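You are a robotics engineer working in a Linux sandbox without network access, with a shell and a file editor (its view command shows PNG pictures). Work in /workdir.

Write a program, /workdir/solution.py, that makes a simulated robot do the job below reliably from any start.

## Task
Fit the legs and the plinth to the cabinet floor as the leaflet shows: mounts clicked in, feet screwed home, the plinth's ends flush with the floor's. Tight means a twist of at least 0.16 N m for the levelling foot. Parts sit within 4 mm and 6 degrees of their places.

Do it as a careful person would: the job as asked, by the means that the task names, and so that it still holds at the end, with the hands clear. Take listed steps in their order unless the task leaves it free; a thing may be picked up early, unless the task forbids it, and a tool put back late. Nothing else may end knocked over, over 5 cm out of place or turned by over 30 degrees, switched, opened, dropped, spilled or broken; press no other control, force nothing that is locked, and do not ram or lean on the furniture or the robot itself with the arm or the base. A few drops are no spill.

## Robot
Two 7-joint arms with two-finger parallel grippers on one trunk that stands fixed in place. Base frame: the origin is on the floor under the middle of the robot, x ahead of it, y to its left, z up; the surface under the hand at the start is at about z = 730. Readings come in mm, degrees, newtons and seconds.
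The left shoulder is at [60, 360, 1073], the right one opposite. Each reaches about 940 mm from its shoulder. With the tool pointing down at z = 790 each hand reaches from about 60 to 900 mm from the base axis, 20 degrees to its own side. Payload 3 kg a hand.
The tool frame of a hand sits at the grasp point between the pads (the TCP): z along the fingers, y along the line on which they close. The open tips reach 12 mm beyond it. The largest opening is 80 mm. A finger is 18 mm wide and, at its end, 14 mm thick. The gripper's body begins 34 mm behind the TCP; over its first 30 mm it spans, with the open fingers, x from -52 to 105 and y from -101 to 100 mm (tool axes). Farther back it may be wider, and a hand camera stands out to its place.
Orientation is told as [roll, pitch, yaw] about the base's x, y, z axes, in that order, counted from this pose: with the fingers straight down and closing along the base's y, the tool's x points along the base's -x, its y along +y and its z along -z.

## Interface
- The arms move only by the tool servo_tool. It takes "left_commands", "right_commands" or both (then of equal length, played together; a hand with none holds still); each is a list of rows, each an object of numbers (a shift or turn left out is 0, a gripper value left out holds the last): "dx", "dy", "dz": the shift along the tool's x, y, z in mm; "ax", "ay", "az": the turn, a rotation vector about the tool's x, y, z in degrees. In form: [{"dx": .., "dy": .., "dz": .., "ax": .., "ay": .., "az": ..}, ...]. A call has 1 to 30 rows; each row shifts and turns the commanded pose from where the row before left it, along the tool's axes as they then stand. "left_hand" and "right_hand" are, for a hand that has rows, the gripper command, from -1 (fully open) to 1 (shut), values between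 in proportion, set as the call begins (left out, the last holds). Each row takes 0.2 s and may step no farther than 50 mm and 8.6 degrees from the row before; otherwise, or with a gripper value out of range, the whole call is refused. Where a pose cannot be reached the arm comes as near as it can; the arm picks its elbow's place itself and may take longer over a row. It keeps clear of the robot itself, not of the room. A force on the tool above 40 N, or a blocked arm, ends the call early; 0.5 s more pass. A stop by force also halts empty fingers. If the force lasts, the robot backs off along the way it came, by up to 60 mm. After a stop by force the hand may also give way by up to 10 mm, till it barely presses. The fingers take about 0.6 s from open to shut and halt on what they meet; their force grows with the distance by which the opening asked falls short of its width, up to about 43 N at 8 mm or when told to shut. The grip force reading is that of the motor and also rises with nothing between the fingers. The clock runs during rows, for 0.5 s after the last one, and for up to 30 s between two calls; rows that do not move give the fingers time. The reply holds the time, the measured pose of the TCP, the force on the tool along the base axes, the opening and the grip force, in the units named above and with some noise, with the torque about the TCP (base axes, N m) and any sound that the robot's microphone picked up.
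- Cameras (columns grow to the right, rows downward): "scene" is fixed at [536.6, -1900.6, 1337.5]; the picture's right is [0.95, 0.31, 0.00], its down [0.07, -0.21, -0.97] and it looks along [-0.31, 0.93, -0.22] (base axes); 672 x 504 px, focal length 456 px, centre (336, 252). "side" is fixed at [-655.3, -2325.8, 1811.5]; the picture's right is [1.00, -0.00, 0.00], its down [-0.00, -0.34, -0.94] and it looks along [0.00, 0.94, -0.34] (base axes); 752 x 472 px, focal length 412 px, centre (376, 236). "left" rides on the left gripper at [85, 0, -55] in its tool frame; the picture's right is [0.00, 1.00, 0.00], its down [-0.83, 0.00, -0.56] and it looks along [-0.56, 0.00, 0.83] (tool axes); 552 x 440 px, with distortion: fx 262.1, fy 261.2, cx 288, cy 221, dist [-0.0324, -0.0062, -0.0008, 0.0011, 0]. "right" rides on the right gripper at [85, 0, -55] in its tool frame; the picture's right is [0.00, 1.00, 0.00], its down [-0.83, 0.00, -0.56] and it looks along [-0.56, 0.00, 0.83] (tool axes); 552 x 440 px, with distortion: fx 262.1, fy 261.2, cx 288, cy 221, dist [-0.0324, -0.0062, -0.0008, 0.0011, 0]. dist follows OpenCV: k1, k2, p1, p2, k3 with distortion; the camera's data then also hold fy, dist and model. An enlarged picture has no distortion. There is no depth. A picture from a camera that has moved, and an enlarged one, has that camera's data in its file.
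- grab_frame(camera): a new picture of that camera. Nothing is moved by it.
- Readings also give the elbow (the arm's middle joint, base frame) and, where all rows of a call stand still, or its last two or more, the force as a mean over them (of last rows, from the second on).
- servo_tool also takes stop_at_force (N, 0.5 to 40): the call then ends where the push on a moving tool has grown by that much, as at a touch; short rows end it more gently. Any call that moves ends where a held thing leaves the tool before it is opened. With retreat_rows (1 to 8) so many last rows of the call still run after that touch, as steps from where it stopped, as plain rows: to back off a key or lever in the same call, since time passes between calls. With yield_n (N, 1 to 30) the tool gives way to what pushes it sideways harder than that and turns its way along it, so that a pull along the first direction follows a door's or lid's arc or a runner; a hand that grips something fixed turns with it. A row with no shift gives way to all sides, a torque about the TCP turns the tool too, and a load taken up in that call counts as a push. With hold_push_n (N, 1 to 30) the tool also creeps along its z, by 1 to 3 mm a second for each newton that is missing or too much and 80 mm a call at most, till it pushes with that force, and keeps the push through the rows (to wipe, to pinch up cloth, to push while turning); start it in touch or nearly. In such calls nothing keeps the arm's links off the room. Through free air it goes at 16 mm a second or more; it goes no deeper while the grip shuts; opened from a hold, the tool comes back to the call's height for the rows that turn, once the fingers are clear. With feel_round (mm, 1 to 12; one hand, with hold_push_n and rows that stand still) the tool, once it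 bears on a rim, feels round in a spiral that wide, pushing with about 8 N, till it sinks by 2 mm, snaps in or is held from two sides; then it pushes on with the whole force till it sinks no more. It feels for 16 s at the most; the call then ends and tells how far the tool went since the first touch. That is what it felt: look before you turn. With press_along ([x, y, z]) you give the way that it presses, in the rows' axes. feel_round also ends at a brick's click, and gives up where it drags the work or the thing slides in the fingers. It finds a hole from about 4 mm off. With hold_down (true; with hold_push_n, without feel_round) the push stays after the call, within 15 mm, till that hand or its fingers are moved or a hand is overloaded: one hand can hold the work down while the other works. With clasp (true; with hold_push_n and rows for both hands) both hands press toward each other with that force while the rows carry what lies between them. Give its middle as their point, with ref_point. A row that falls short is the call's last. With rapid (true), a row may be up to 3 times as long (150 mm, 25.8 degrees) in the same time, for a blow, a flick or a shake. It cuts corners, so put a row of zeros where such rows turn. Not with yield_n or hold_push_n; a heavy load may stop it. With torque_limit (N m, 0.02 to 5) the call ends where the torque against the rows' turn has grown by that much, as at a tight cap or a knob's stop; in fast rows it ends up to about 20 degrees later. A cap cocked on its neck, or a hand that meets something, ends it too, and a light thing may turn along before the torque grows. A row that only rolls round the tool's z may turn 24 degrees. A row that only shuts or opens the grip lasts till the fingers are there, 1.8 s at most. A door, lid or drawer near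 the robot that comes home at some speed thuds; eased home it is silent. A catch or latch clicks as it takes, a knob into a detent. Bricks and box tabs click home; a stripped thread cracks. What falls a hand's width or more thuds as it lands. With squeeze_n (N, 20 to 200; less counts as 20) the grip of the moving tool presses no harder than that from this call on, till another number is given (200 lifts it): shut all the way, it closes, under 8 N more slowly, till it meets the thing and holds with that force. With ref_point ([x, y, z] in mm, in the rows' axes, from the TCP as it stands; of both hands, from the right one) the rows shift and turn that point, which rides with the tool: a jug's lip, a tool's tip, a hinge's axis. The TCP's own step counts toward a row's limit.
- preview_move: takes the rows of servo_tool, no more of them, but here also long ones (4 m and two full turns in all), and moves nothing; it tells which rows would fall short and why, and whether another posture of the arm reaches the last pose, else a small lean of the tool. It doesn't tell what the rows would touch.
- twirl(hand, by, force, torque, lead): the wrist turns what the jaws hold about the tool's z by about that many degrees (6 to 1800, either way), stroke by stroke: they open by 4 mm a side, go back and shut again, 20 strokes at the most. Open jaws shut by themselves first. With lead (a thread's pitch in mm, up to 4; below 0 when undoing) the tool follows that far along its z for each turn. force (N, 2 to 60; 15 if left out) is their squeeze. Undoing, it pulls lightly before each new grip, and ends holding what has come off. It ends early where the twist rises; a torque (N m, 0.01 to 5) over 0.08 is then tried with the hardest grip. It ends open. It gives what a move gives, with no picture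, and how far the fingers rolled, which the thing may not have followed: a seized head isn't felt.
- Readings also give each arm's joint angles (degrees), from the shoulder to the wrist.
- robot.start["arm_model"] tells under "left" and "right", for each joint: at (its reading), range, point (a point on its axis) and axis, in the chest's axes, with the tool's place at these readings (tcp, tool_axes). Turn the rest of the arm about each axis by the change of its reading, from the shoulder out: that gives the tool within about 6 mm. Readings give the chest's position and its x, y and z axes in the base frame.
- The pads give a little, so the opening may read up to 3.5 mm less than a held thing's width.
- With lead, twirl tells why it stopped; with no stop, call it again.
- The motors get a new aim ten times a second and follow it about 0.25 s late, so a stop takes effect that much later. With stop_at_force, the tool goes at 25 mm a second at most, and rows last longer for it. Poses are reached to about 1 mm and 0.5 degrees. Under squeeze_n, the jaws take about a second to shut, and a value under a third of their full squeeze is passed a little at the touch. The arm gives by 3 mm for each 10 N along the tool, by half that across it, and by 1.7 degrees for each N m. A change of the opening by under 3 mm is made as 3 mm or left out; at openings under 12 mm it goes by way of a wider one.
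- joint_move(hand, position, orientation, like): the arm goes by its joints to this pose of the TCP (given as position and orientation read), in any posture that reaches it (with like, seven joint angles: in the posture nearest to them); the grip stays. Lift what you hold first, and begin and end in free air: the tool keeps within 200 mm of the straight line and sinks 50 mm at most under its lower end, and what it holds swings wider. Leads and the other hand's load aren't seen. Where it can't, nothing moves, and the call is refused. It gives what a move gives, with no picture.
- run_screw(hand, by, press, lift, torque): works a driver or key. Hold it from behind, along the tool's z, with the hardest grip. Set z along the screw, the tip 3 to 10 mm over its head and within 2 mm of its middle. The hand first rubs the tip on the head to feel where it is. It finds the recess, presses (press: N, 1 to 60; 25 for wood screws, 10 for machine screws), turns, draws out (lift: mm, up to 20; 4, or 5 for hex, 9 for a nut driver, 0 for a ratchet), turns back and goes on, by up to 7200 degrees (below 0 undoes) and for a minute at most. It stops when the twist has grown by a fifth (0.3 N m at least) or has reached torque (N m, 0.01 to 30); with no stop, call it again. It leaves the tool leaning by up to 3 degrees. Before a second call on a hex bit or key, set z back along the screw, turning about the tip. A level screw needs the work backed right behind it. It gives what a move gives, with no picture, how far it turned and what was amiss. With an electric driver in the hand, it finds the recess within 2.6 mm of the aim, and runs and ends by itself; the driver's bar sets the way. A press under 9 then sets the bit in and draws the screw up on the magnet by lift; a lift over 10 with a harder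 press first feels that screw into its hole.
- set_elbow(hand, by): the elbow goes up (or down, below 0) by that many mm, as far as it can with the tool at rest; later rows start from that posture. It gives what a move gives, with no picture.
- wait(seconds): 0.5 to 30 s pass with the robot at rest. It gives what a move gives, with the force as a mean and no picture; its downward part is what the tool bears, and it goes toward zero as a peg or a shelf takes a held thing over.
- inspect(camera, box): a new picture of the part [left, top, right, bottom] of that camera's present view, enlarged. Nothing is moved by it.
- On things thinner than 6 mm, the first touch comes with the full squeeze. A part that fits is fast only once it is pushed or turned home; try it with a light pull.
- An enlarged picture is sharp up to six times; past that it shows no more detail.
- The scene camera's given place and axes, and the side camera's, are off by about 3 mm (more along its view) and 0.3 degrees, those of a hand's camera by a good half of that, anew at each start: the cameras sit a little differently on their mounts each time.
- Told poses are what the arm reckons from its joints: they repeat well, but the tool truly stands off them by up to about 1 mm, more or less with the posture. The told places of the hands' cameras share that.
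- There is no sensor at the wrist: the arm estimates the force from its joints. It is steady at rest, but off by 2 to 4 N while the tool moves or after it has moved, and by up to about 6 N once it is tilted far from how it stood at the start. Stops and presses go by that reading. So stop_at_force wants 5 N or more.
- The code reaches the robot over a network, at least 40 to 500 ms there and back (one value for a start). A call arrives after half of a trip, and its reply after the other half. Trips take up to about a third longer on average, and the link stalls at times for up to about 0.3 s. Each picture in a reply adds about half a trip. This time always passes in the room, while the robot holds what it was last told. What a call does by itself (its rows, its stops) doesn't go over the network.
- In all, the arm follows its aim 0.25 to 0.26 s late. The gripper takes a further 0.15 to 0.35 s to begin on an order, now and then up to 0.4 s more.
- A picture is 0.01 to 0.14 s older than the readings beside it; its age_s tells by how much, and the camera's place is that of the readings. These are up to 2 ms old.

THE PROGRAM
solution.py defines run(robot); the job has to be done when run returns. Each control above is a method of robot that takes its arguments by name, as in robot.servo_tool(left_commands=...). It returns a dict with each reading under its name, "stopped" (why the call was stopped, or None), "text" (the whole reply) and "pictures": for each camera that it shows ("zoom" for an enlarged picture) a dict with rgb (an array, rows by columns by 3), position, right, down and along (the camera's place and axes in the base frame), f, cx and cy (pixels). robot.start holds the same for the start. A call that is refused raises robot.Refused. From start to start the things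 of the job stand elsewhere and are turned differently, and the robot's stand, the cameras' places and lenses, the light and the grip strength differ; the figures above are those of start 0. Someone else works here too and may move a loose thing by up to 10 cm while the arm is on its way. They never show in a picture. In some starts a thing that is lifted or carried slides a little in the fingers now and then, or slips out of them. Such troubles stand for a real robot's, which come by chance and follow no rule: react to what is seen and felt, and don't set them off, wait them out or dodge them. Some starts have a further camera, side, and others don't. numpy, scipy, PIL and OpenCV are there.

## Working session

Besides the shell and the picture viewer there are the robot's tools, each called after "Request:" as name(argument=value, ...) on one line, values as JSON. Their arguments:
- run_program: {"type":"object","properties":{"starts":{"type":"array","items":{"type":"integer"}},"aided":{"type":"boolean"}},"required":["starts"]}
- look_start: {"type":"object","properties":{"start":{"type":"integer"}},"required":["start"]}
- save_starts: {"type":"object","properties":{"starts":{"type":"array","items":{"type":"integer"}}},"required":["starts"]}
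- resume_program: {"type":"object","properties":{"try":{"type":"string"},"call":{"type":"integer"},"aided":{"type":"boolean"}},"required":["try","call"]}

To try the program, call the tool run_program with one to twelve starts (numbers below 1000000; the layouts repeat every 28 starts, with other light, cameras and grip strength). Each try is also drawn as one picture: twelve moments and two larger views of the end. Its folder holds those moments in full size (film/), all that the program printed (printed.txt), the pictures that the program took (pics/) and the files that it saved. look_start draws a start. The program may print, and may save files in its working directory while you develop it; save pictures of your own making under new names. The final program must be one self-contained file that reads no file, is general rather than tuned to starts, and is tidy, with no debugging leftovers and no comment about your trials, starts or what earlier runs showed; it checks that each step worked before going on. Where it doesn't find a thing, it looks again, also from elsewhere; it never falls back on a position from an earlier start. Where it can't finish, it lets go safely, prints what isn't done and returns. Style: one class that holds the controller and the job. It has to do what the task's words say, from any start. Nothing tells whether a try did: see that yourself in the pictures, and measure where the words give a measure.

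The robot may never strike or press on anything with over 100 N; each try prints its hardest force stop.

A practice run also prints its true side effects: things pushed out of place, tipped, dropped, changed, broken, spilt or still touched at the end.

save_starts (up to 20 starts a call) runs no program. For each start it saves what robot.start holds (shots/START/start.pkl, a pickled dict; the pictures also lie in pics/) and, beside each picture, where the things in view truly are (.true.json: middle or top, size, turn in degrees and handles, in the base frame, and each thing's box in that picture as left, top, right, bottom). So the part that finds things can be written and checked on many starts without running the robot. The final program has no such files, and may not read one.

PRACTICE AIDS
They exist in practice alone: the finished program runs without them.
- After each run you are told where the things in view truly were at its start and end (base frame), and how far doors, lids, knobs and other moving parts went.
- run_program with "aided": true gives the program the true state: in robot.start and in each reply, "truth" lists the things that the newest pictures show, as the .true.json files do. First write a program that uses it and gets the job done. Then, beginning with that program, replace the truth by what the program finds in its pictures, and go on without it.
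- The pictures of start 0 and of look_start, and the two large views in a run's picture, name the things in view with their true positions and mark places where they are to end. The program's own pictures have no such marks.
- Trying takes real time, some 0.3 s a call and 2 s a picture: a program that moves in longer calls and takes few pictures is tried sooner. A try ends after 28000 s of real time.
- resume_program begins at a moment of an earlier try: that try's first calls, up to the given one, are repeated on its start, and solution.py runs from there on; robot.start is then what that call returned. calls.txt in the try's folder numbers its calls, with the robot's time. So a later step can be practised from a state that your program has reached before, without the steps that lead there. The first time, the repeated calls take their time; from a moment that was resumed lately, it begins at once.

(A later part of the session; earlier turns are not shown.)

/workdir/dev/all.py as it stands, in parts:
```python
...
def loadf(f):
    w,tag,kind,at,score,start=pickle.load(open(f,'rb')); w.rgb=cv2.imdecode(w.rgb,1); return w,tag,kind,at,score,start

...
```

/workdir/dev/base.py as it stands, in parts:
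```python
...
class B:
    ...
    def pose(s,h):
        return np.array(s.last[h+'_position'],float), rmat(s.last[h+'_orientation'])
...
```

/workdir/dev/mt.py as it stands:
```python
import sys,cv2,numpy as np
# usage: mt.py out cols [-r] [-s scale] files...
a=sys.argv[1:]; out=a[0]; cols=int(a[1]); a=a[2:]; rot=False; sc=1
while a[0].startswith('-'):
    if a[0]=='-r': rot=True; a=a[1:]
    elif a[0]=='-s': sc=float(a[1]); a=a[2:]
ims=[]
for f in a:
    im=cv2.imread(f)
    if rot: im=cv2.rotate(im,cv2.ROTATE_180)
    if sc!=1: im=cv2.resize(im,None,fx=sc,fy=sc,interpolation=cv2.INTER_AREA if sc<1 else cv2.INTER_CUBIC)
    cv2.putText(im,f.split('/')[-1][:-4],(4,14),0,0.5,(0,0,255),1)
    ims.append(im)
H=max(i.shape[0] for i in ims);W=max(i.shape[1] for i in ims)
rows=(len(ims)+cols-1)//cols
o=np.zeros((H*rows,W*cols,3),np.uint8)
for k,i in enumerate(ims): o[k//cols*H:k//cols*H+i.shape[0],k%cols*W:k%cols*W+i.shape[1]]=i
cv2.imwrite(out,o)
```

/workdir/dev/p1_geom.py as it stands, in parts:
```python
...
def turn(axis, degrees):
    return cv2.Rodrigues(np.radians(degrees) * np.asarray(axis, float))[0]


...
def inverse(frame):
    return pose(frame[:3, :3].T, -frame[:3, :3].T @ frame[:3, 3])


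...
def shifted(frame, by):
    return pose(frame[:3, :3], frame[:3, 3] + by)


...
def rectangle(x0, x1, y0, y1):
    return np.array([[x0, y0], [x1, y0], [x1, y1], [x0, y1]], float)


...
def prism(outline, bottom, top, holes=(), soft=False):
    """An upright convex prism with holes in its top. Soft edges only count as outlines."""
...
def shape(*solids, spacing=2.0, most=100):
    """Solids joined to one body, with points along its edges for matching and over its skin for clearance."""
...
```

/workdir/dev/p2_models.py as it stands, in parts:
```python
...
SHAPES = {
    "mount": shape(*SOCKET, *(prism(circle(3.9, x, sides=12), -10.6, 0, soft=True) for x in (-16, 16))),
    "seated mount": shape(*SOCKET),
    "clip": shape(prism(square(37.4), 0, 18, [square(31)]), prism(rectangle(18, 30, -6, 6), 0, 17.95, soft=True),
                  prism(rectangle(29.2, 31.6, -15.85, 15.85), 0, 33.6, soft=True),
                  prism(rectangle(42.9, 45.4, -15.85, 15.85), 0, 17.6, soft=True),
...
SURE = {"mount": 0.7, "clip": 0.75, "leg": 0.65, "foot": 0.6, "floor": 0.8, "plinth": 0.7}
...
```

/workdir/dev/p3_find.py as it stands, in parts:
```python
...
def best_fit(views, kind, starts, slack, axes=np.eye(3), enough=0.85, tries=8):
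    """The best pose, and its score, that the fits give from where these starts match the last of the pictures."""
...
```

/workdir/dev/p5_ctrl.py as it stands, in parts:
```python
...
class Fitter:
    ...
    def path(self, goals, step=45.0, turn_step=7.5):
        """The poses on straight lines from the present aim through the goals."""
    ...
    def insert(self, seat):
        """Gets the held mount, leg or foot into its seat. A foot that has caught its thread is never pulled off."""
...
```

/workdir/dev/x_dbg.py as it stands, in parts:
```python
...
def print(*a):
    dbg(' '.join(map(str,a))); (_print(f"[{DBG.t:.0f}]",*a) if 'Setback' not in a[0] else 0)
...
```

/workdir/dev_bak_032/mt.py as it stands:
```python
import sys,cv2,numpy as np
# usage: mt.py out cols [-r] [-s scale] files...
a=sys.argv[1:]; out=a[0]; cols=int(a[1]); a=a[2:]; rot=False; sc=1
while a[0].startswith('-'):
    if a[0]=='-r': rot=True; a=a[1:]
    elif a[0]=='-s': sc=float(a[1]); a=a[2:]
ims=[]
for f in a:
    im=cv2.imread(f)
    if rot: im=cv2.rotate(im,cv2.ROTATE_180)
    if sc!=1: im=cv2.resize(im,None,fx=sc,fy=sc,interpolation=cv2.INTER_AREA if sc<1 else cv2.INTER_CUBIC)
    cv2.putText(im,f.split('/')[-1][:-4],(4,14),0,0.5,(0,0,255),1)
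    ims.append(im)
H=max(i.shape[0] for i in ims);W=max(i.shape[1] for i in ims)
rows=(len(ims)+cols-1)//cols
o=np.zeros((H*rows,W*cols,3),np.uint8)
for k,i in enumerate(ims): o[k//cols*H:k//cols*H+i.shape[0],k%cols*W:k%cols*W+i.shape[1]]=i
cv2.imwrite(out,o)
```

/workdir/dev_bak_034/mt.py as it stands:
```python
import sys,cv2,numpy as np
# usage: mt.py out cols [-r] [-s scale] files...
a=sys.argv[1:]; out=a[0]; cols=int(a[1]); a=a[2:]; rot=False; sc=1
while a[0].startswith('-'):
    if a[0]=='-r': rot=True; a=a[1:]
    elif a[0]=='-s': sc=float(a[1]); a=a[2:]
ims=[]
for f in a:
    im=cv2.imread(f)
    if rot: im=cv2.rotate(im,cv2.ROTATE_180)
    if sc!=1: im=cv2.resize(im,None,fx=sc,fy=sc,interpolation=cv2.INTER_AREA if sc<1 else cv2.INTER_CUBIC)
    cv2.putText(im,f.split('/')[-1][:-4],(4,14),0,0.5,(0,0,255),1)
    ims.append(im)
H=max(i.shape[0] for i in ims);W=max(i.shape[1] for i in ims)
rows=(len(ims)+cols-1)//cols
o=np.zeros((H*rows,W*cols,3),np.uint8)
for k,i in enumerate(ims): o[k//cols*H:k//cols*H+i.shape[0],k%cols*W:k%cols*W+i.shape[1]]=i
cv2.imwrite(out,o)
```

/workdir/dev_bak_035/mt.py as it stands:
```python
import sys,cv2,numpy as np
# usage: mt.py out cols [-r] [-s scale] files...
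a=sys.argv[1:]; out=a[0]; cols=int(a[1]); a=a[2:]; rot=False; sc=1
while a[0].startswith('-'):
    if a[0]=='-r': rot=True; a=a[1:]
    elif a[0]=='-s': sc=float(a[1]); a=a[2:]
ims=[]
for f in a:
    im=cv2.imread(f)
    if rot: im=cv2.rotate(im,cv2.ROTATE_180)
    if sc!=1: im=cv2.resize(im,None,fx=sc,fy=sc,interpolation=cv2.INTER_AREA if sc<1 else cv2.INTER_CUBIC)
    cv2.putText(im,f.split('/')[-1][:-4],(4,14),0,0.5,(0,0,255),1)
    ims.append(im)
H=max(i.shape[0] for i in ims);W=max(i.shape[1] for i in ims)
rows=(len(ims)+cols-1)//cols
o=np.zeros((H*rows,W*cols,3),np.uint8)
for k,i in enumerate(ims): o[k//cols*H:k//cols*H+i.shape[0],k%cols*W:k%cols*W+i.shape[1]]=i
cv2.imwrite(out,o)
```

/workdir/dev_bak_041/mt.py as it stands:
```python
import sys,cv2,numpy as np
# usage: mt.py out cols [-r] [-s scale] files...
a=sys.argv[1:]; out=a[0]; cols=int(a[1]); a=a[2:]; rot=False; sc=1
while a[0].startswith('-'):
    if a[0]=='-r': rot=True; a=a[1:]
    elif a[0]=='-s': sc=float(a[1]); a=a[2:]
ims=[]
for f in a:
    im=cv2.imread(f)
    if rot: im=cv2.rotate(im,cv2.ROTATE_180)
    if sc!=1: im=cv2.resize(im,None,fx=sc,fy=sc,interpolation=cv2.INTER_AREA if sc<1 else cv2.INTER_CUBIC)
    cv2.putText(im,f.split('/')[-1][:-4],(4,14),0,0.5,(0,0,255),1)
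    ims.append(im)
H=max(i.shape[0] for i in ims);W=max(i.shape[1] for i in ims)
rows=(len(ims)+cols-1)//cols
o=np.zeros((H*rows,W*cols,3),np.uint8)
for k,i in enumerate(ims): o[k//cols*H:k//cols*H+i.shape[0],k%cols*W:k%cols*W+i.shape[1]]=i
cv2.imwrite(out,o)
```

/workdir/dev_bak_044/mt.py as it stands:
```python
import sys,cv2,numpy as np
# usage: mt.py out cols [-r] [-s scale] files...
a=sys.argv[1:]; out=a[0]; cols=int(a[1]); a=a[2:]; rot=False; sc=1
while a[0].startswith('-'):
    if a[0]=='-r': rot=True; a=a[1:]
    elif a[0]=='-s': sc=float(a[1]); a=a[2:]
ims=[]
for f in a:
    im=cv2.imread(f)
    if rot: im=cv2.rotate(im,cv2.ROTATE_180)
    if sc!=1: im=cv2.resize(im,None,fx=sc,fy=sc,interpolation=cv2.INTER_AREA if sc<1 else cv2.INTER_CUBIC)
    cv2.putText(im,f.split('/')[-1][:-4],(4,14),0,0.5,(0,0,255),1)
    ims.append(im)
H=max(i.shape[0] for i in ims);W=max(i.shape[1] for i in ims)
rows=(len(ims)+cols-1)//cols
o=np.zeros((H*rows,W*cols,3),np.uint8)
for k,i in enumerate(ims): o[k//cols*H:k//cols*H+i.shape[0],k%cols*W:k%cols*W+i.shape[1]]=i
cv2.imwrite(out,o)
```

```bash
cd /workdir && python3 dev/mt.py /tmp/m.png 3 runs/060_start9/f115.jpg runs/060_start9/f116.jpg runs/060_start9/f117.jpg runs/060_start3/f154.jpg runs/060_start3/f155.jpg runs/060_start3/f156.jpg; grep -h "plinth clip" runs/049_*/log.txt runs/060_*/log.txt | cut -c1-80
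```

```text
[ 1479s]   f120 plinth clip 0.76 d[-0.0, 0.8, -0.8] r[-0.0, -0.0, 0.0]
[ 1496s]   f123 plinth clip 0.92 d[-0.0, 0.4, 0.2] r[-0.0, -0.0, 0.0]
[ 1502s]   f126 plinth clip 0.84 d[-0.0, -0.0, 0.7] r[-0.0, -0.0, -0.0]
[ 1519s]   f129 plinth clip 0.92 d[-0.0, 0.4, 0.5] r[-0.0, -0.0, 0.0]
[ 1527s]   f132 plinth clip 0.93 d[-0.0, 0.2, 0.7] r[-0.0, -0.0, 0.0]
[ 1757s]   f156 plinth clip 0.80 d[0.0, 0.3, -1.0] r[0.0, -0.0, -0.0]
[ 1760s]   f159 plinth clip 0.85 d[-0.0, 0.0, -0.7] r[0.0, -0.0, -0.0]
[ 1775s]   f162 plinth clip 0.88 d[0.0, 0.2, 0.1] r[-0.0, -0.0, 0.0]
[ 1780s]   f165 plinth clip 0.82 d[0.0, 0.5, -0.0] r[-0.0, -0.0, -0.0]
[ 1796s]   f168 plinth clip 0.88 d[0.0, 0.2, 0.2] r[0.0, -0.0, 0.0]
[ 1802s]   f171 plinth clip 0.83 d[0.0, 0.3, 0.1] r[-0.0, -0.0, -0.0]
[ 1817s]   f174 plinth clip 0.86 d[0.0, -0.1, -0.2] r[0.0, -0.0, 0.0]
[ 1824s]   f177 plinth clip 0.89 d[0.0, 0.4, -0.3] r[0.0, -0.0, 0.0]
[ 1538s]   f138 plinth clip 0.72 d[0.0, -0.2, -2.8] r[-0.0, -0.0, 0.0]
[ 1554s]   f141 plinth clip 0.93 d[0.0, -0.9, -1.9] r[-0.0, -0.0, 0.0]
[ 1561s]   f144 plinth clip 0.93 d[0.0, -1.0, -1.8] r[-0.0, -0.0, 0.0]
[ 1338s]   f131 plinth clip 0.74 d[-0.0, -1.2, -5.6] r[-0.0, 0.0, 0.0]
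[ 1340s]   f134 plinth clip 0.81 d[-0.0, -1.2, -5.2] r[-0.0, 0.0, -0.0]
[ 1355s]   f137 plinth clip 0.94 d[-0.0, -1.9, -4.2] r[-0.0, -0.0, 0.0]
[ 1362s]   f140 plinth clip 0.92 d[-0.0, -1.6, -4.7] r[-0.0, -0.0, 0.0]
[ 1429s]   f117 plinth clip 0.70 d[0.0, 0.6, 1.3] r[0.0, -0.0, 0.0]
[ 1434s]   f120 plinth clip 0.67 d[0.0, 0.6, 1.0] r[0.0, -0.0, -0.0]
[ 1451s]   f123 plinth clip 0.61 d[0.0, -0.1, -0.6] r[0.0, -0.0, 0.0]
[ 1458s]   f126 plinth clip 0.77 d[-0.0, 0.2, 1.2] r[0.0, -0.0, -0.0]
[ 1462s]   f129 plinth clip 0.71 d[-0.0, 0.4, 1.3] r[0.0, 0.0, 0.0]
[ 1479s]   f132 plinth clip 0.66 d[0.0, 0.4, -0.5] r[0.0, 0.0, -0.0]
[ 1486s]   f135 plinth clip 0.72 d[-0.0, 0.3, 1.8] r[0.0, -0.0, 0.0]
[ 1504s]   f138 plinth clip 0.65 d[0.0, 0.1, -0.4] r[0.0, -0.0, -0.0]
[ 1510s]   f141 plinth clip 0.76 d[0.0, 0.2, 1.4] r[0.0, -0.0, 0.0]
[ 1528s]   f144 plinth clip 0.65 d[0.0, 0.3, -0.3] r[-0.0, -0.0, 0.0]
[ 1630s]   f148 plinth clip 0.54 d[-0.0, 1.1, -0.6] r[0.0, 0.0, 0.0]
[ 1634s]   f151 plinth clip 0.55 d[-0.0, 1.3, -0.8] r[0.0, -0.0, 0.0]
[ 1652s]   f154 plinth clip 0.74 d[-0.0, 1.3, -2.4] r[-0.0, -0.0, 0.0]
[ 1659s]   f157 plinth clip 0.62 d[-0.0, 1.6, -0.1] r[-0.0, 0.0, 0.0]
[ 1676s]   f160 plinth clip 0.81 d[-0.0, 0.7, 0.3] r[-0.0, 0.0, 0.0]
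[ 1685s]   f163 plinth clip 0.79 d[-0.0, 1.3, 0.1] r[-0.0, 0.0, 0.0]
[ 1394s]   f137 plinth clip 0.62 d[-0.0, 1.8, -2.5] r[0.0, -0.0, -0.0]
[ 1397s]   f140 plinth clip 0.69 d[-0.0, 1.8, -2.4] r[0.0, 0.0, -0.0]
[ 1412s]   f143 plinth clip 0.58 d[-0.0, 0.0, -13.6] r[-0.0, -0.0, 0.0]
[ 1418s]   f146 plinth clip 0.68 d[-0.0, 1.6, -2.2] r[-0.0, -0.0, 0.0]
[ 1420s]   f149 plinth clip 0.71 d[-0.0, 1.7, -1.1] r[0.0, 0.0, -0.0]
[ 1436s]   f152 plinth clip 0.58 d[-0.0, 2.1, -13.2] r[-0.0, 0.0, 0.0]
[ 1441s]   f155 plinth clip 0.69 d[-0.0, 1.5, -1.8] r[0.0, -0.0, -0.0]
[ 1444s]   f158 plinth clip 0.72 d[-0.0, 1.4, -1.7] r[0.0, 0.0, -0.0]
[ 1459s]   f161 plinth clip 0.58 d[-0.0, 0.1, -13.9] r[-0.0, -0.0, 0.0]
[ 1464s]   f164 plinth clip 0.72 d[-0.0, 1.8, -1.4] r[-0.0, 0.0, 0.0]
[ 1467s]   f167 plinth clip 0.71 d[-0.0, 1.7, -1.6] r[0.0, 0.0, -0.0]
[ 1483s]   f170 plinth clip 0.57 d[-0.0, 2.4, -13.8] r[-0.0, -0.0, 0.0]
[ 1570s]   f174 plinth clip 0.68 d[-0.0, 3.3, -5.0] r[0.0, -0.0, -0.0]
[ 1573s]   f177 plinth clip 0.70 d[-0.0, 3.2, -3.9] r[0.0, 0.0, 0.0]
[ 1588s]   f180 plinth clip 0.77 d[-0.0, 3.0, -4.9] r[-0.0, -0.0, 0.0]
[ 1595s]   f183 plinth clip 0.88 d[-0.0, 2.8, -4.3] r[-0.0, -0.0, -0.0]
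[ 1655s]   f140 plinth clip 0.64 d[-0.0, 0.3, -2.5] r[0.0, -0.0, -0.0]
[ 1657s]   f143 plinth clip 0.69 d[-0.0, 0.0, -3.0] r[0.0, 0.0, -0.0]
[ 1672s]   f146 plinth clip 0.85 d[-0.0, 0.3, -2.3] r[0.0, -0.0, -0.0]
[ 1676s]   f149 plinth clip 0.70 d[-0.0, -0.4, -2.2] r[0.0, 0.0, -0.0]
[ 1691s]   f152 plinth clip 0.84 d[-0.0, -0.1, -2.0] r[0.0, -0.0, -0.0]
[ 1697s]   f155 plinth clip 0.89 d[-0.0, -0.4, -1.8] r[0.0, 0.0, 0.0]
[ 1368s]   f130 plinth clip 0.66 d[-0.0, 1.4, -8.3] r[-0.0, 0.0, 0.0]
[ 1371s]   f133 plinth clip 0.73 d[-0.0, 1.6, -8.8] r[-0.0, 0.0, 0.0]
[ 1386s]   f136 plinth clip 0.95 d[-0.0, 0.8, -6.3] r[-0.0, 0.0, 0.0]
[ 1390s]   f139 plinth clip 0.78 d[-0.0, 1.0, -6.7] r[-0.0, 0.0, 0.0]
[ 1405s]   f142 plinth clip 0.89 d[-0.0, 1.0, -7.2] r[-0.0, -0.0, 0.0]
[ 1411s]   f145 plinth clip 0.93 d[-0.0, 0.9, -6.5] r[-0.0, 0.0, 0.0]
[ 1564s]   f135 plinth clip 0.76 d[0.0, 0.5, 7.1] r[0.0, -0.0, -0.0]
[ 1568s]   f138 plinth clip 0.79 d[0.0, 0.5, 6.8] r[-0.0, -0.0, -0.0]
[ 1585s]   f141 plinth clip 0.79 d[0.0, -0.1, 6.9] r[-0.0, -0.0, -0.0]
[ 1593s]   f144 plinth clip 0.78 d[0.0, -0.2, 7.1] r[0.0, -0.0, -0.0]
[ 1364s]   f141 plinth clip 0.72 d[0.0, -2.5, 2.6] r[0.0, 0.0, -0.0]
[ 1367s]   f144 plinth clip 0.80 d[0.0, -2.8, 2.4] r[0.0, 0.0, -0.0]
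[ 1381s]   f147 plinth clip 0.90 d[0.0, -3.5, 3.3] r[0.0, -0.0, -0.0]
[ 1386s]   f150 plinth clip 0.80 d[0.0, -3.3, 3.4] r[0.0, 0.0, -0.0]
[ 1401s]   f153 plinth clip 0.91 d[0.0, -3.6, 3.6] r[0.0, -0.0, -0.0]
[ 1407s]   f156 plinth clip 0.90 d[0.0, -3.5, 3.5] r[0.0, -0.0, -0.0]
[ 1682s]   f148 plinth clip 0.82 d[-0.0, -1.2, 0.2] r[0.0, -0.0, -0.0]
[ 1696s]   f151 plinth clip 0.91 d[0.0, -0.3, 2.1] r[0.0, -0.0, 0.0]
[ 1703s]   f154 plinth clip 0.89 d[0.0, -0.8, 1.6] r[0.0, -0.0, -0.0]
[ 5344s]   f238 plinth clip 0.81 d[-0.0, -1.4, 0.8] r[0.0, 0.0, -0.0]
[ 5347s]   f241 plinth clip 0.79 d[-0.0, -1.0, 0.8] r[0.0, -0.0, -0.0]
[ 5361s]   f244 plinth clip 0.92 d[-0.0, -1.6, 0.7] r[-0.0, -0.0, -0.0]
[ 5367s]   f247 plinth clip 0.90 d[-0.0, -1.6, 0.8] r[-0.0, -0.0, -0.0]
[ 1530s]   f132 plinth clip 0.76 d[-0.0, 0.4, 0.6] r[-0.0, -0.0, -0.0]
[ 1534s]   f135 plinth clip 0.77 d[-0.0, 0.9, 0.6] r[-0.0, -0.0, 0.0]
[ 1551s]   f138 plinth clip 0.89 d[-0.0, 0.7, 0.6] r[0.0, -0.0, 0.0]
[ 1558s]   f141 plinth clip 0.89 d[0.0, 0.7, 0.6] r[-0.0, -0.0, 0.0]
[ 1859s]   f150 plinth clip 0.70 d[-0.0, 0.4, 0.7] r[-0.0, 0.0, 0.0]
[ 1874s]   f153 plinth clip 0.86 d[0.0, 0.7, 0.7] r[0.0, -0.0, -0.0]
[ 1880s]   f156 plinth clip 0.83 d[0.0, -0.2, 0.3] r[0.0, -0.0, -0.0]
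[ 1317s]   f117 plinth clip 0.73 d[0.0, 2.9, 8.6] r[-0.0, 0.0, 0.0]
```

View /tmp/m.png

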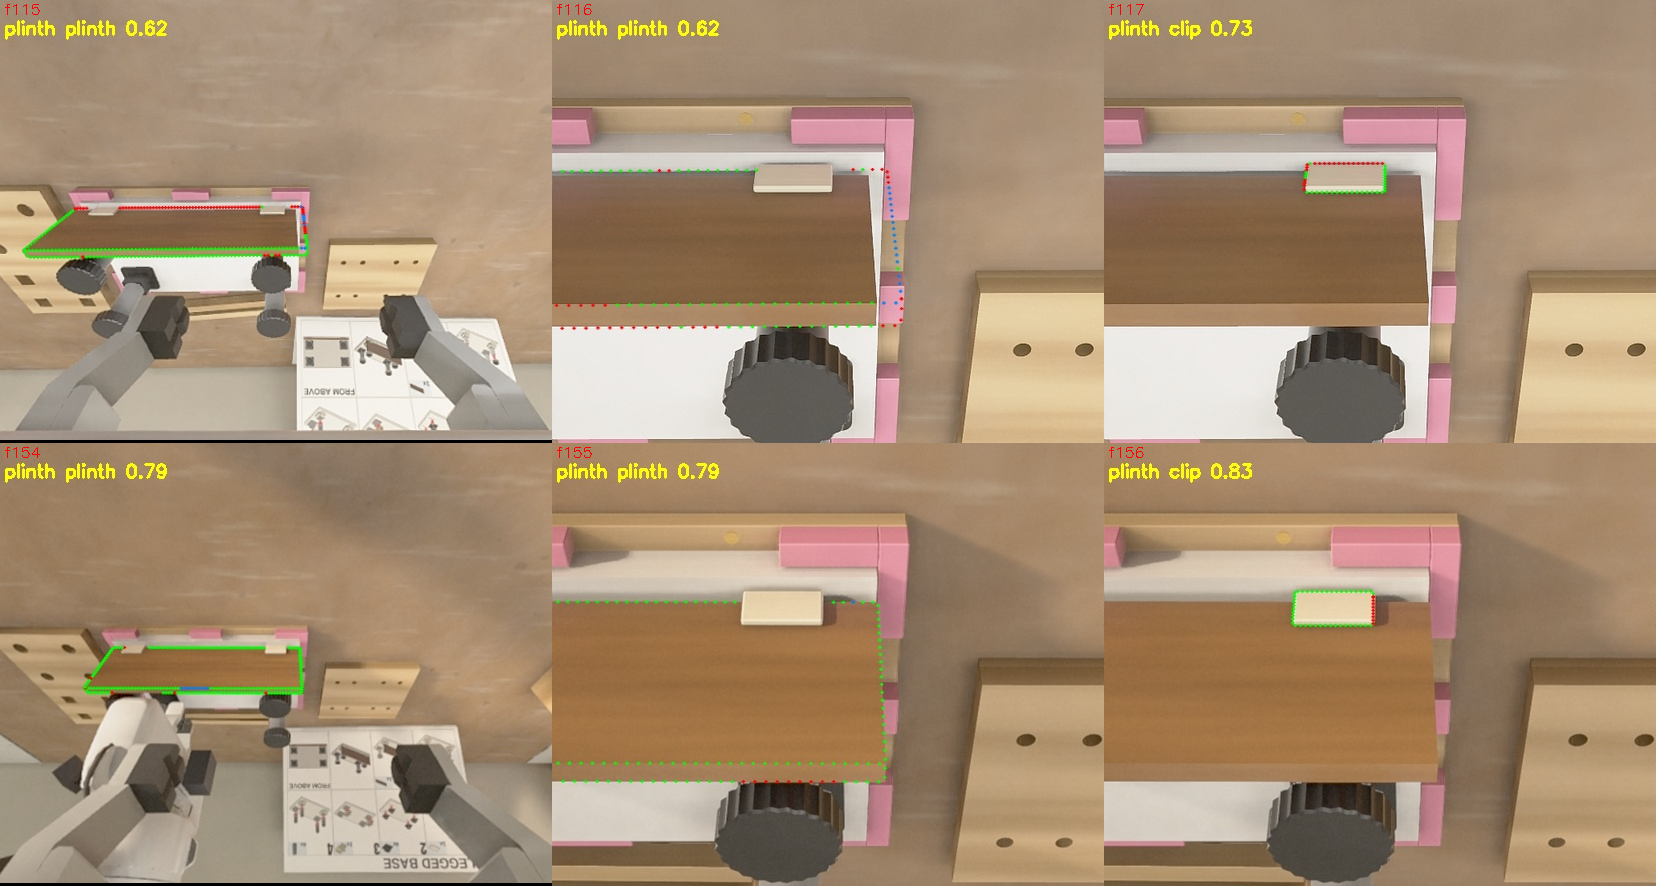

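```bash
cd /workdir && cat > /tmp/pl7.py <<'EOF'
import sys,re,os; sys.path.insert(0,'/workdir/dev')
exec(open('/workdir/dev/all.py').read())
NEW=shape(prism(rectangle(-5, 5, -150, 150), 0, 85), spacing=2, most=30); OLD=SHAPES['plinth']
def go(wide,close,cv,expected,clip,body,xs):
    SHAPES['plinth']=body
    pivot = pose(position=69 * Z)
    starts = [expected @ pivot @ pose(turn(X, swing)) @ inverse(pivot) for swing in (0, 1.5, -1.5, 3, -3, 5, -5, 8, -8, 12, -12)]
    at, score = best_fit([wide, close], "plinth", starts, [5, 0.2, 0.1, xs, 6, 6], enough=SURE["plinth"])
    cv.blockers=cv.blockers[:-1]+[(body,at)]
    dx=(at-expected)[0,3]
    seen, sure = best_fit([cv], "clip", [shifted(clip,dx*X)], [0.02] * 4 + [3, 3])
    d=(at-expected)[:3,3]-(seen-clip)[:3,3]
    return f"{score:.2f} {sure:.2f} dx {dx:5.1f} err {np.round((seen-clip)[1:3,3],1)} d {np.round(d[1:],1)}".ljust(58)
for r in sys.argv[1:]:
    ns=[int(m) for m in re.findall(r'f(\d+) plinth clip',open(f'{r}/log.txt').read())]
    for n in ns:
        if not all(os.path.exists(f'{r}/f{k:03d}.pkl') for k in (n-2,n-1,n)): continue
        wide,_,_,at,sc,exp=loadf(f'{r}/f{n-2:03d}.pkl'); close=loadf(f'{r}/f{n-1:03d}.pkl')[0]; cv,_,_,seen,sure,clip=loadf(f'{r}/f{n:03d}.pkl')
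        print(r[5:],n,go(wide,close,cv,exp,clip,OLD,0.02),'|',go(wide,close,cv,exp,clip,NEW,0.02),'|',go(wide,close,cv,exp,clip,NEW,4),flush=True)
EOF
(python3 /tmp/pl7.py runs/060_start{9,3,1} runs/049_start{28,32,33,36,38} > /tmp/a.txt 2>&1 & python3 /tmp/pl7.py runs/049_start{39,44,45,51,56,57,70} runs/050* > /tmp/b.txt 2>&1; wait); cat /tmp/a.txt /tmp/b.txt
```

```text
060_start9 117 0.62 0.84 dx   0.4 err [3.1 6.8] d [-0.7 -1. ]             | 0.52 0.88 dx  -0.0 err [3.3 7.5] d [-9.  -2.2]             | 0.64 0.85 dx   5.1 err [ 2.4 -0.9] d [-7.7  0.4]          
060_start3 150 0.75 0.70 dx  -0.0 err [0.4 0.7] d [2.9 0.5]               | 0.75 0.70 dx  -0.0 err [0.4 0.7] d [2.9 0.5]               | 0.77 0.74 dx  -1.0 err [0.5 1.9] d [2.8 0.3]              
060_start3 153 0.71 0.86 dx   0.0 err [0.7 0.7] d [-0.2 -0.2]             | 0.72 0.86 dx   0.0 err [0.7 0.7] d [-0.3 -0.1]             | 0.78 0.92 dx  -1.6 err [0.6 2.5] d [-0.2 -0.8]            
060_start3 156 0.79 0.83 dx   0.2 err [-0.2  0.1] d [ 0.5 -0.5]           | 0.80 0.83 dx   0.1 err [-0.2  0.1] d [ 0.5 -0.6]           | 0.82 0.84 dx  -0.6 err [-0.1  1. ] d [ 0.4 -0.7]          
060_start1 132 0.67 0.74 dx   0.6 err [0.4 0.1] d [-5.1  2.3]             | 0.61 0.75 dx   0.2 err [0.4 0.5] d [-5.1  1.8]             | 0.80 0.67 dx   2.2 err [ 0.3 -1.3] d [-4.8  2.5]          
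060_start1 135 0.64 0.76 dx   0.6 err [0.9 0.1] d [-0.6  0.9]             | 0.60 0.76 dx   0.3 err [0.9 0.3] d [-0.6  0.5]             | 0.75 0.68 dx   2.6 err [ 1.1 -1.7] d [-0.5  1. ]          
060_start1 138 0.71 0.86 dx   0.2 err [0.3 0.5] d [ 0.5 -0.6]             | 0.67 0.91 dx   0.1 err [0.3 0.5] d [ 0.5 -0.7]             | 0.73 0.82 dx   2.1 err [ 0.9 -1.1] d [ 0.1 -0.4]          
060_start1 141 0.77 0.86 dx   0.5 err [0.3 0.2] d [ 0.4 -0.2]             | 0.72 0.92 dx   0.3 err [0.3 0.4] d [ 0.5 -0.5]             | 0.77 0.86 dx   1.6 err [ 0.5 -0.7] d [ 0.3 -0.2]          
049_start28 120 0.74 0.76 dx  -0.2 err [ 0.8 -0.5] d [-2.6  1.2]           | 0.66 0.76 dx  -0.1 err [ 0.8 -0.6] d [-2.   1.3]           | 0.66 0.76 dx  -0.1 err [ 0.8 -0.6] d [-2.7  1.1]          
049_start28 123 0.71 0.93 dx  -0.3 err [0.2 0.6] d [ 1.2 -1.6]             | 0.62 0.92 dx  -0.2 err [0.3 0.5] d [ 1.2 -1.4]             | 0.65 0.93 dx  -2.5 err [-0.9  3.4] d [ 1.7 -1.9]          
049_start28 126 0.77 0.85 dx  -0.3 err [-0.2  1. ] d [-0.2 -0.8]           | 0.68 0.84 dx  -0.1 err [-0.1  0.8] d [-0.2 -0.7]           | 0.68 0.85 dx  -0.4 err [-0.2  1.3] d [-0.2 -0.8]          
049_start28 129 0.68 0.93 dx  -0.3 err [0.3 0.8] d [ 0.4 -0.5]             | 0.62 0.93 dx  -0.2 err [0.3 0.7] d [ 0.4 -0.3]             | 0.64 0.91 dx  -3.3 err [-1.3  4.5] d [ 1.1 -1. ]          
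049_start28 132 0.76 0.93 dx  -0.1 err [0.2 0.9] d [ 0.2 -0.2]             | 0.70 0.93 dx   0.0 err [0.2 0.7] d [0.4 0. ]               | 0.73 0.95 dx  -1.3 err [-0.4  2.4] d [ 0.3 -0.4]          
049_start32 156 0.76 0.80 dx   0.0 err [ 0.3 -1. ] d [-2.8 -1.9]           | 0.65 0.80 dx   0.1 err [ 0.3 -1.1] d [-2.6 -2. ]           | 0.72 0.76 dx   0.6 err [ 0.1 -1.8] d [-3.4 -1.7]          
049_start32 159 0.80 0.85 dx   0.1 err [ 0.  -0.8] d [-0.1  0.1]           | 0.69 0.85 dx   0.1 err [ 0.  -0.8] d [0.2 0.1]             | 0.69 0.85 dx   0.5 err [-0.2 -1.4] d [-0.5  0.4]          
049_start32 162 0.72 0.88 dx  -0.4 err [0.4 0.8] d [-0.7 -2.5]             | 0.61 0.88 dx  -0.2 err [0.3 0.5] d [-0.6 -2. ]             | 0.64 0.82 dx  -1.9 err [1.2 3.5] d [-1.  -2.4]            
049_start32 165 0.77 0.82 dx  -0.2 err [0.6 0.2] d [1.3 0.6]               | 0.69 0.82 dx  -0.0 err [0.6 0. ] d [1.1 0.7]               | 0.68 0.81 dx  -0.7 err [0.9 0.8] d [1.  0.6]              
049_start32 168 0.69 0.88 dx  -0.4 err [0.4 0.9] d [ 2.  -1.5]             | 0.60 0.88 dx  -0.2 err [0.3 0.6] d [-1.2 -0.3]             | 0.64 0.82 dx  -2.0 err [1.2 3.7] d [-1.4 -1.5]            
049_start32 171 0.77 0.83 dx  -0.2 err [0.4 0.3] d [-2.1  0.6]             | 0.69 0.83 dx  -0.1 err [0.4 0.3] d [-2.2  0.8]             | 0.69 0.83 dx  -0.8 err [0.7 1.1] d [-2.2  0.6]            
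049_start32 174 0.71 0.87 dx  -0.4 err [0.1 0.5] d [-0.8 -0.1]             | 0.61 0.86 dx  -0.2 err [0.  0.3] d [-0.7  0.4]             | 0.63 0.80 dx  -2.1 err [1.1 3.5] d [-1.3 -0.3]            
049_start32 177 0.82 0.88 dx   0.2 err [ 0.3 -0.6] d [0.  0.1]             | 0.73 0.89 dx   0.1 err [ 0.3 -0.6] d [-0.   0.1]           | 0.74 0.89 dx   1.7 err [-0.5 -3.2] d [0.3 0.2]            
049_start33 138 0.72 0.73 dx   0.3 err [-0.2 -3.1] d [2.  1.9]             | 0.65 0.73 dx   0.1 err [-0.2 -2.9] d [2.1 2.1]             | 0.70 0.73 dx   1.6 err [ 0.4 -4.4] d [1.9 2.2]            
049_start33 141 0.73 0.93 dx  -0.0 err [-0.9 -1.9] d [-0.4 -1.2]           | 0.65 0.93 dx  -0.0 err [-0.9 -1.9] d [ 0.4 -1.1]           | 0.64 0.94 dx   0.4 err [-0.7 -2.3] d [ 0.4 -1. ]          
049_start33 144 0.74 0.94 dx   0.5 err [-0.7 -2.2] d [-0.9 -0.6]           | 0.65 0.94 dx   0.4 err [-0.8 -2. ] d [-4.  -0.8]           | 0.71 0.94 dx   2.7 err [ 0.3 -4.3] d [-1.1 -0.4]          
049_start36 131 0.75 0.76 dx  -0.2 err [-1.3 -5.2] d [2.4 1.7]             | 0.70 0.76 dx  -0.2 err [-1.3 -5.3] d [2.5 1.8]             | 0.71 0.79 dx  -1.2 err [-1.7 -3.9] d [2.6 1.5]            
049_start36 134 0.78 0.81 dx  -0.1 err [-1.3 -5. ] d [-0.7  0.2]           | 0.67 0.81 dx  -0.1 err [-1.2 -5.1] d [-0.6  0.3]           | 0.67 0.85 dx  -1.1 err [-1.7 -3.7] d [-0.4 -0. ]          
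049_start36 137 0.71 0.94 dx  -0.3 err [-2.  -3.9] d [ 1.5 -2.3]           | 0.62 0.94 dx  -0.2 err [-2. -4.] d [ 1.4 -2.2]             | 0.64 0.95 dx  -1.9 err [-2.8 -1.9] d [ 1.8 -2.5]          
049_start36 140 0.76 0.93 dx  -0.0 err [-1.6 -4.7] d [0.  0.1]             | 0.68 0.92 dx   0.0 err [-1.6 -4.7] d [0.2 0.2]             | 0.72 0.94 dx  -1.6 err [-2.4 -2.7] d [ 0.3 -0.4]          
049_start38 117 0.68 0.68 dx   0.5 err [0.4 0.5] d [-3.2  0.4]             | 0.57 0.70 dx   0.4 err [0.5 0.7] d [-3.3  0.2]             | 0.67 0.59 dx   3.8 err [-1.1 -5.9] d [-4.1  1.7]          
049_start38 120 0.70 0.66 dx   0.5 err [0.3 0.1] d [-0.9  1.1]             | 0.57 0.67 dx   0.4 err [0.4 0.3] d [-0.5  1. ]             | 0.64 0.61 dx   3.4 err [-1.6 -5.5] d [0.5 1.7]            
049_start38 123 0.66 0.61 dx   0.2 err [-0.2 -0.8] d [3.5 2.3]             | 0.63 0.62 dx   0.1 err [-0.1 -0.8] d [0.7 2.1]             | 0.63 0.63 dx   2.5 err [-1.6 -5.1] d [1.4 2.9]            
049_start38 126 0.69 0.78 dx   0.3 err [0.1 0.6] d [-2.7 -1.8]             | 0.57 0.77 dx   0.3 err [0.1 0.7] d [-1.7 -1.9]             | 0.58 0.71 dx   2.6 err [-1.2 -3.6] d [-1.4 -1.2]          
049_start38 129 0.71 0.70 dx   0.4 err [0.2 0.7] d [0.1 1.1]               | 0.60 0.72 dx   0.3 err [0.2 0.8] d [1.1 0.9]               | 0.62 0.68 dx   3.1 err [-1.4 -4.3] d [1.8 1.5]            
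049_start38 132 0.69 0.66 dx   0.2 err [ 0.3 -0.8] d [0.2 2.2]             | 0.55 0.66 dx   0.1 err [ 0.3 -0.7] d [1.2 2. ]             | 0.65 0.64 dx   3.2 err [-1.5 -6.4] d [1.  3.3]            
049_start38 135 0.70 0.72 dx   0.3 err [0.1 1.2] d [-0.  -1.8]             | 0.60 0.72 dx   0.3 err [0.1 1.2] d [ 0.7 -2.1]             | 0.60 0.67 dx   2.2 err [-0.9 -2.3] d [ 1.2 -1.5]          
049_start38 138 0.70 0.66 dx   0.1 err [ 0.1 -0.5] d [0.2 2.4]             | 0.67 0.65 dx   0.1 err [ 0.  -0.5] d [0.2 2.4]             | 0.67 0.66 dx   0.7 err [-0.3 -1.7] d [0.3 2.8]            
049_start38 141 0.69 0.76 dx   0.4 err [-0.   0.7] d [ 0.6 -1.4]           | 0.60 0.75 dx   0.3 err [0.  0.8] d [ 0.7 -1.9]             | 0.60 0.70 dx   2.7 err [-1.1 -3.5] d [ 0.9 -0.4]          
049_start38 144 0.70 0.66 dx   0.2 err [ 0.2 -0.6] d [-0.4  2.4]           | 0.64 0.65 dx   0.1 err [ 0.2 -0.5] d [-0.4  2.2]           | 0.64 0.64 dx   2.2 err [-1.  -4.4] d [0.2 3.1]            
049_start38 148 0.70 0.54 dx   0.1 err [ 1.2 -0.8] d [-0.1  2.7]           | 0.62 0.54 dx   0.1 err [ 1.2 -0.7] d [-0.   2.6]           | 0.62 0.50 dx   0.8 err [ 1.4 -1.7] d [0.  2.6]            
049_start38 151 0.71 0.55 dx   0.1 err [ 1.3 -0.9] d [-0.3  2.4]           | 0.61 0.55 dx   0.1 err [ 1.3 -0.9] d [-0.1  3. ]           | 0.63 0.55 dx   0.3 err [ 1.4 -1.3] d [-0.3  2.4]          
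049_start38 154 0.60 0.74 dx   0.1 err [ 1.5 -2.6] d [0.5 1.8]             | 0.55 0.74 dx   0.0 err [ 1.4 -2.5] d [0.6 1.4]             | 0.55 0.79 dx  -3.5 err [-0.6  4. ] d [ 1.6 -0.1]          
049_start38 157 0.70 0.61 dx  -0.1 err [1.5 0.2] d [-0.2 -3.1]             | 0.62 0.61 dx  -0.1 err [1.5 0.1] d [-0.3 -3.3]             | 0.63 0.62 dx  -0.9 err [1.  1.5] d [ 0.1 -3.3]            
049_start38 160 0.61 0.73 dx   0.1 err [ 1.3 -2.7] d [0.1 3. ]             | 0.57 0.73 dx   0.0 err [ 1.3 -2.6] d [0.  2.7]             | 0.56 0.73 dx   0.7 err [ 1. -1.] d [0.6 0.4]              
049_start38 163 0.73 0.79 dx   0.3 err [ 1.4 -0.4] d [-0.3  1.2]           | 0.65 0.79 dx   0.1 err [ 1.3 -0. ] d [-0.2  0.8]           | 0.65 0.73 dx   1.3 err [ 1.5 -2. ] d [-0.   1.1]          
049_start39 137 0.68 0.62 dx   0.3 err [ 1.7 -3.1] d [1.4 6.1]             | 0.61 0.63 dx   0.2 err [ 1.8 -2.9] d [1.3 6.4]             | 0.63 0.56 dx   2.8 err [ 0.6 -7.9] d [1.8 7.5]            
049_start39 140 0.64 0.68 dx   0.4 err [ 1.6 -3.1] d [1.8 0. ]             | 0.62 0.68 dx   0.3 err [ 1.6 -2.9] d [ 0.5 -0. ]           | 0.65 0.65 dx   3.7 err [-0.6 -9.2] d [1.8 1. ]            
049_start39 143 0.67 0.58 dx   0.0 err [  0.  -13.6] d [ 1.2 11.5]         | 0.62 0.58 dx   0.0 err [  0.1 -13.6] d [ 1.1 11.6]         | 0.63 0.62 dx   2.5 err [-0.4 -6.2] d [0.9 0.8]            
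049_start39 146 0.70 0.68 dx   0.2 err [ 1.5 -2.5] d [ -2.1 -11.8]         | 0.63 0.68 dx   0.1 err [ 1.6 -2.4] d [ -2.1 -11.7]         | 0.27 0.62 dx   2.2 err [ 0.3 -6.4] d [6.2 7.4]            
049_start39 149 0.68 0.71 dx   0.3 err [ 1.5 -1.7] d [0.7 0. ]             | 0.62 0.71 dx   0.2 err [ 1.6 -1.5] d [0.2 0.3]             | 0.63 0.70 dx   2.0 err [ 0.5 -4.8] d [0.8 0.7]            
049_start39 152 0.67 0.57 dx  -0.0 err [  2.1 -13.2] d [-0.3 12.4]         | 0.63 0.57 dx  -0.0 err [  2.  -13.2] d [-0.3 12.4]         | 0.62 0.57 dx   0.2 err [  2.  -13.7] d [-0.3 12.5]        
049_start39 155 0.68 0.69 dx   0.1 err [ 1.4 -2.1] d [  0.2 -11.4]         | 0.63 0.69 dx   0.1 err [ 1.5 -2. ] d [  0.2 -11.5]         | 0.59 0.68 dx   0.7 err [ 1.2 -3.1] d [  0.1 -10.1]        
049_start39 158 0.72 0.72 dx   0.2 err [ 1.3 -2.1] d [0.7 0.1]             | 0.67 0.72 dx   0.2 err [ 1.3 -2. ] d [0.6 0.1]             | 0.68 0.70 dx   1.6 err [ 0.5 -4.7] d [1.  0.5]            
049_start39 161 0.66 0.58 dx   0.0 err [  0.  -13.9] d [ 1.1 12. ]         | 0.61 0.54 dx  -0.0 err [  0.6 -13.8] d [ 0.6 11.8]         | 0.61 0.56 dx   2.1 err [-0.  -5.8] d [0.6 0.7]            
049_start39 164 0.69 0.72 dx   0.2 err [ 1.7 -1.7] d [ -1.8 -12. ]         | 0.63 0.71 dx   0.1 err [ 1.8 -1.6] d [ -1.7 -12.2]         | 0.28 0.66 dx  -5.7 err [4.4 9.5] d [ 5.2 -6.8]            
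049_start39 167 0.69 0.71 dx   0.2 err [ 1.6 -2. ] d [0.5 0.9]             | 0.63 0.71 dx   0.2 err [ 1.6 -1.9] d [0.4 1. ]             | 0.65 0.69 dx   1.9 err [ 0.6 -5.1] d [1.  1.3]            
049_start39 170 0.62 0.57 dx  -0.0 err [  2.4 -13.7] d [ 0.2 12.3]         | 0.53 0.57 dx   0.1 err [  2.4 -13.9] d [ 2.  12.5]         | 0.60 0.48 dx   2.3 err [-0.1 -6.2] d [0.8 1.6]            
049_start39 174 0.67 0.68 dx   0.1 err [ 3.4 -5.1] d [3.7 5.5]             | 0.62 0.68 dx   0.0 err [ 3.3 -5.1] d [3.8 5.7]             | 0.62 0.65 dx   0.9 err [ 3.8 -6.7] d [3.5 5.7]            
049_start39 177 0.67 0.71 dx   0.1 err [ 3.2 -4.2] d [-1.  -1.5]           | 0.60 0.71 dx   0.1 err [ 3.2 -4.1] d [-0.9 -1.5]           | 0.61 0.68 dx   1.6 err [ 4.1 -7. ] d [-1.3 -0.9]          
049_start39 180 0.64 0.83 dx  -0.1 err [ 2.9 -4.8] d [1.  0.8]             | 0.58 0.84 dx  -0.0 err [ 2.9 -4.8] d [1.  0.8]             | 0.59 0.77 dx  -2.9 err [1.4 0.5] d [1.7 0.3]              
049_start39 183 0.77 0.88 dx   0.1 err [ 2.8 -4.5] d [-0.1  0.7]           | 0.70 0.79 dx   0.1 err [ 2.8 -4.5] d [-0.   0.9]           | 0.71 0.87 dx   1.2 err [ 3.4 -6.5] d [-0.2  1. ]          
049_start44 140 0.63 0.63 dx   0.0 err [ 0.3 -2.6] d [-0.5  3.3]           | 0.60 0.63 dx   0.0 err [ 0.3 -2.5] d [-0.4  3.2]           | 0.60 0.48 dx   5.0 err [ 3.5 -9.5] d [-2.   6.8]          
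049_start44 143 0.68 0.68 dx   0.1 err [ 0.1 -3.2] d [0.1 0.6]             | 0.60 0.69 dx   0.1 err [ 0.1 -3.1] d [0.1 0.6]             | 0.59 0.66 dx   0.5 err [ 0.3 -3.6] d [0.1 0.7]            
049_start44 146 0.61 0.85 dx   0.1 err [ 0.3 -2.5] d [ 0.4 -1.2]           | 0.55 0.85 dx   0.1 err [ 0.3 -2.4] d [ 0.4 -1.4]           | 0.55 0.86 dx  -1.2 err [-0.5 -0.7] d [ 0.8 -2.2]          
049_start44 149 0.66 0.70 dx   0.0 err [-0.4 -2.2] d [ 0.6 -0.3]           | 0.58 0.70 dx  -0.0 err [-0.4 -2.2] d [ 0.6 -0.4]           | 0.57 0.64 dx   2.0 err [ 0.4 -5. ] d [0.4 0.8]            
049_start44 152 0.64 0.84 dx  -0.1 err [-0.2 -1.9] d [-0.3  0.1]           | 0.57 0.82 dx   0.0 err [-0.1 -2. ] d [-0.3  0.6]           | 0.57 0.86 dx  -1.0 err [-0.7 -0.7] d [-0.1  0. ]          
049_start44 155 0.70 0.89 dx   0.0 err [-0.4 -1.8] d [ 0.8 -0. ]           | 0.62 0.89 dx   0.0 err [-0.4 -1.8] d [0.9 0. ]             | 0.65 0.91 dx  -1.2 err [-1.  -0.3] d [ 1.  -0.4]          
049_start45 130 0.70 0.67 dx  -0.1 err [ 1.3 -8.1] d [2.9 6.7]             | 0.64 0.66 dx  -0.1 err [ 1.3 -8.2] d [3.1 7.3]             | 0.63 0.72 dx  -1.0 err [ 0.8 -6.1] d [3.2 6.4]            
049_start45 133 0.68 0.72 dx   0.0 err [ 1.6 -8.9] d [-1. -0.]             | 0.58 0.73 dx   0.0 err [ 1.6 -8.8] d [-0.8  0.2]           | 0.57 0.68 dx   1.1 err [  2.3 -11. ] d [-1.2  0.6]        
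049_start45 136 0.64 0.95 dx  -0.3 err [ 0.5 -5.8] d [ 1.3 -3.4]           | 0.58 0.95 dx  -0.3 err [ 0.6 -5.9] d [ 1.4 -2.7]           | 0.59 0.95 dx  -0.4 err [ 0.5 -5.6] d [ 1.4 -2.7]          
049_start45 139 0.70 0.79 dx  -0.2 err [ 0.8 -6.3] d [-0.  -0.1]           | 0.61 0.79 dx  -0.2 err [ 0.9 -6.4] d [0.1 0.3]             | 0.61 0.81 dx  -1.0 err [ 0.4 -4.8] d [0.4 0.1]            
049_start45 142 0.65 0.94 dx  -0.4 err [ 0.8 -6.5] d [ 0.3 -0.6]           | 0.57 0.93 dx  -0.2 err [ 0.8 -6.8] d [0.4 0. ]             | 0.58 0.94 dx  -1.0 err [ 0.4 -5.3] d [ 0.5 -0.3]          
049_start45 145 0.77 0.94 dx  -0.1 err [ 0.8 -6.3] d [ 0.4 -0.3]           | 0.70 0.94 dx  -0.1 err [ 0.8 -6.3] d [ 0.5 -0.2]           | 0.70 0.95 dx  -1.0 err [ 0.4 -4.7] d [ 0.7 -0.2]          
049_start51 135 0.73 0.77 dx   0.2 err [0.6 6.7] d [-0.2 -3.5]             | 0.66 0.76 dx   0.2 err [0.6 6.8] d [ 0.1 -3.2]             | 0.69 0.81 dx   2.1 err [1.5 3.3] d [-0.3 -2.6]            
049_start51 138 0.73 0.80 dx   0.2 err [0.6 6.5] d [-0.4 -1.1]             | 0.65 0.80 dx   0.1 err [0.6 6.6] d [-0.1 -1.1]             | 0.65 0.83 dx   1.3 err [1.2 4.5] d [-0.7 -0.7]            
049_start51 141 0.69 0.79 dx   0.0 err [-0.2  6.9] d [0.  0.8]             | 0.63 0.79 dx   0.0 err [-0.1  6.9] d [0.9 0.9]             | 0.64 0.83 dx   1.0 err [0.2 5.3] d [0.9 1. ]              
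049_start51 144 0.73 0.80 dx   0.6 err [0.  6.2] d [0.2 0.1]               | 0.63 0.79 dx   0.4 err [-0.1  6.5] d [ 0.3 -0.1]           | 0.76 0.89 dx   4.0 err [2.  0.4] d [-0.7 -0.1]            
049_start56 141 0.73 0.72 dx   0.5 err [-2.3  1.9] d [0.4 4.1]             | 0.66 0.72 dx   0.2 err [-2.4  2.3] d [0.8 3.3]             | 0.70 0.69 dx   3.2 err [-1.1 -1.8] d [0.4 4.7]            
049_start56 144 0.75 0.80 dx   0.5 err [-2.6  1.7] d [-0.4  0.9]           | 0.66 0.80 dx   0.3 err [-2.7  2. ] d [0.5 1. ]             | 0.69 0.78 dx   2.8 err [-1.4 -1.4] d [0.  1.4]            
049_start56 147 0.72 0.90 dx   0.1 err [-3.5  3.2] d [ 1.5 -1.1]           | 0.65 0.90 dx   0.0 err [-3.5  3.3] d [ 1.6 -1. ]           | 0.67 0.93 dx   2.8 err [-2.1 -0.1] d [ 0.6 -0.4]          
049_start56 150 0.75 0.80 dx   0.2 err [-3.3  3.2] d [-0.7 -0.1]           | 0.68 0.80 dx   0.1 err [-3.3  3.2] d [-0.7 -0.2]           | 0.69 0.79 dx   1.6 err [-2.6  1.3] d [-0.3  0.4]          
049_start56 153 0.72 0.91 dx   0.1 err [-3.5  3.5] d [ 1.1 -0. ]           | 0.66 0.91 dx   0.0 err [-3.6  3.6] d [1.2 0. ]             | 0.66 0.93 dx   0.4 err [-3.4  3.1] d [1.1 0. ]            
049_start56 156 0.76 0.92 dx   0.5 err [-3.4  3.1] d [-0.1  0.6]           | 0.67 0.93 dx   0.4 err [-3.4  3.2] d [-3.   0.5]           | 0.74 0.93 dx   2.7 err [-2.1  0.2] d [-0.6  0.9]          
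049_start57 148 0.68 0.82 dx   0.1 err [-1.2  0.2] d [ 2.2 -0.5]           | 0.61 0.82 dx   0.0 err [-1.2  0.2] d [ 1.7 -0. ]           | 0.62 0.82 dx   0.1 err [-1.2  0.2] d [ 1.5 -0. ]          
049_start57 151 0.74 0.91 dx  -0.0 err [-0.2  2.1] d [-1.  -1.1]           | 0.64 0.91 dx  -0.0 err [-0.2  2.1] d [-1.  -1.1]           | 0.66 0.90 dx   1.0 err [-0.8  0.8] d [-0.8 -0.9]          
049_start57 154 0.77 0.79 dx   0.4 err [-1.1 -1.1] d [2.1 2. ]             | 0.69 0.89 dx   0.3 err [-1.   1.3] d [ 3.7 -0.5]           | 0.72 0.88 dx   1.9 err [-1.9 -0.7] d [ 1.2 -0.3]          
049_start70 238 0.71 0.79 dx   0.4 err [-1.7  0.3] d [6.9 0.7]             | 0.67 0.80 dx   0.2 err [-1.6  0.5] d [5.7 0.7]             | 0.71 0.76 dx   1.9 err [-2.4 -1.7] d [5.9 1.1]            
049_start70 241 0.77 0.78 dx   0.5 err [-1.3  0. ] d [0.2 0.7]             | 0.67 0.78 dx   0.4 err [-1.2  0.2] d [0.1 0.6]             | 0.72 0.76 dx   2.1 err [-2.  -2.1] d [0.2 0.9]            
049_start70 244 0.79 0.92 dx   0.0 err [-1.6  0.6] d [-0.8 -1. ]           | 0.69 0.92 dx   0.0 err [-1.6  0.6] d [-0.8 -0.8]           | 0.71 0.92 dx   0.6 err [-1.9 -0.1] d [-0.8 -0.8]          
049_start70 247 0.77 0.84 dx   0.4 err [-1.9  0.4] d [1.  0.4]             | 0.68 0.84 dx   0.3 err [-1.9  0.5] d [0.9 0.2]             | 0.72 0.89 dx   1.2 err [-2.4 -0.8] d [0.1 0.4]            
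050_start33 5 0.75 0.73 dx   0.3 err [-0.3 -2.7] d [0.8 1. ]             | 0.72 0.73 dx   0.2 err [-0.3 -2.7] d [0.9 1. ]             | 0.83 0.70 dx   1.7 err [-0.2 -4. ] d [0.6 1.3]            
050_start33 8 0.84 0.93 dx  -0.1 err [-0.9 -2. ] d [ 0.  -0.9]           | 0.81 0.93 dx  -0.0 err [-0.9 -2. ] d [ 0.  -0.9]           | 0.84 0.91 dx   0.8 err [-1.  -2.7] d [ 0.  -0.8]          
050_start33 11 0.80 0.90 dx   0.5 err [-0.7 -2.6] d [ 0.2 -0.6]           | 0.70 0.90 dx   0.3 err [-0.6 -2.5] d [ 0.  -0.8]           | 0.83 0.87 dx   2.3 err [-0.7 -4.3] d [ 0.1 -0.4]          
```

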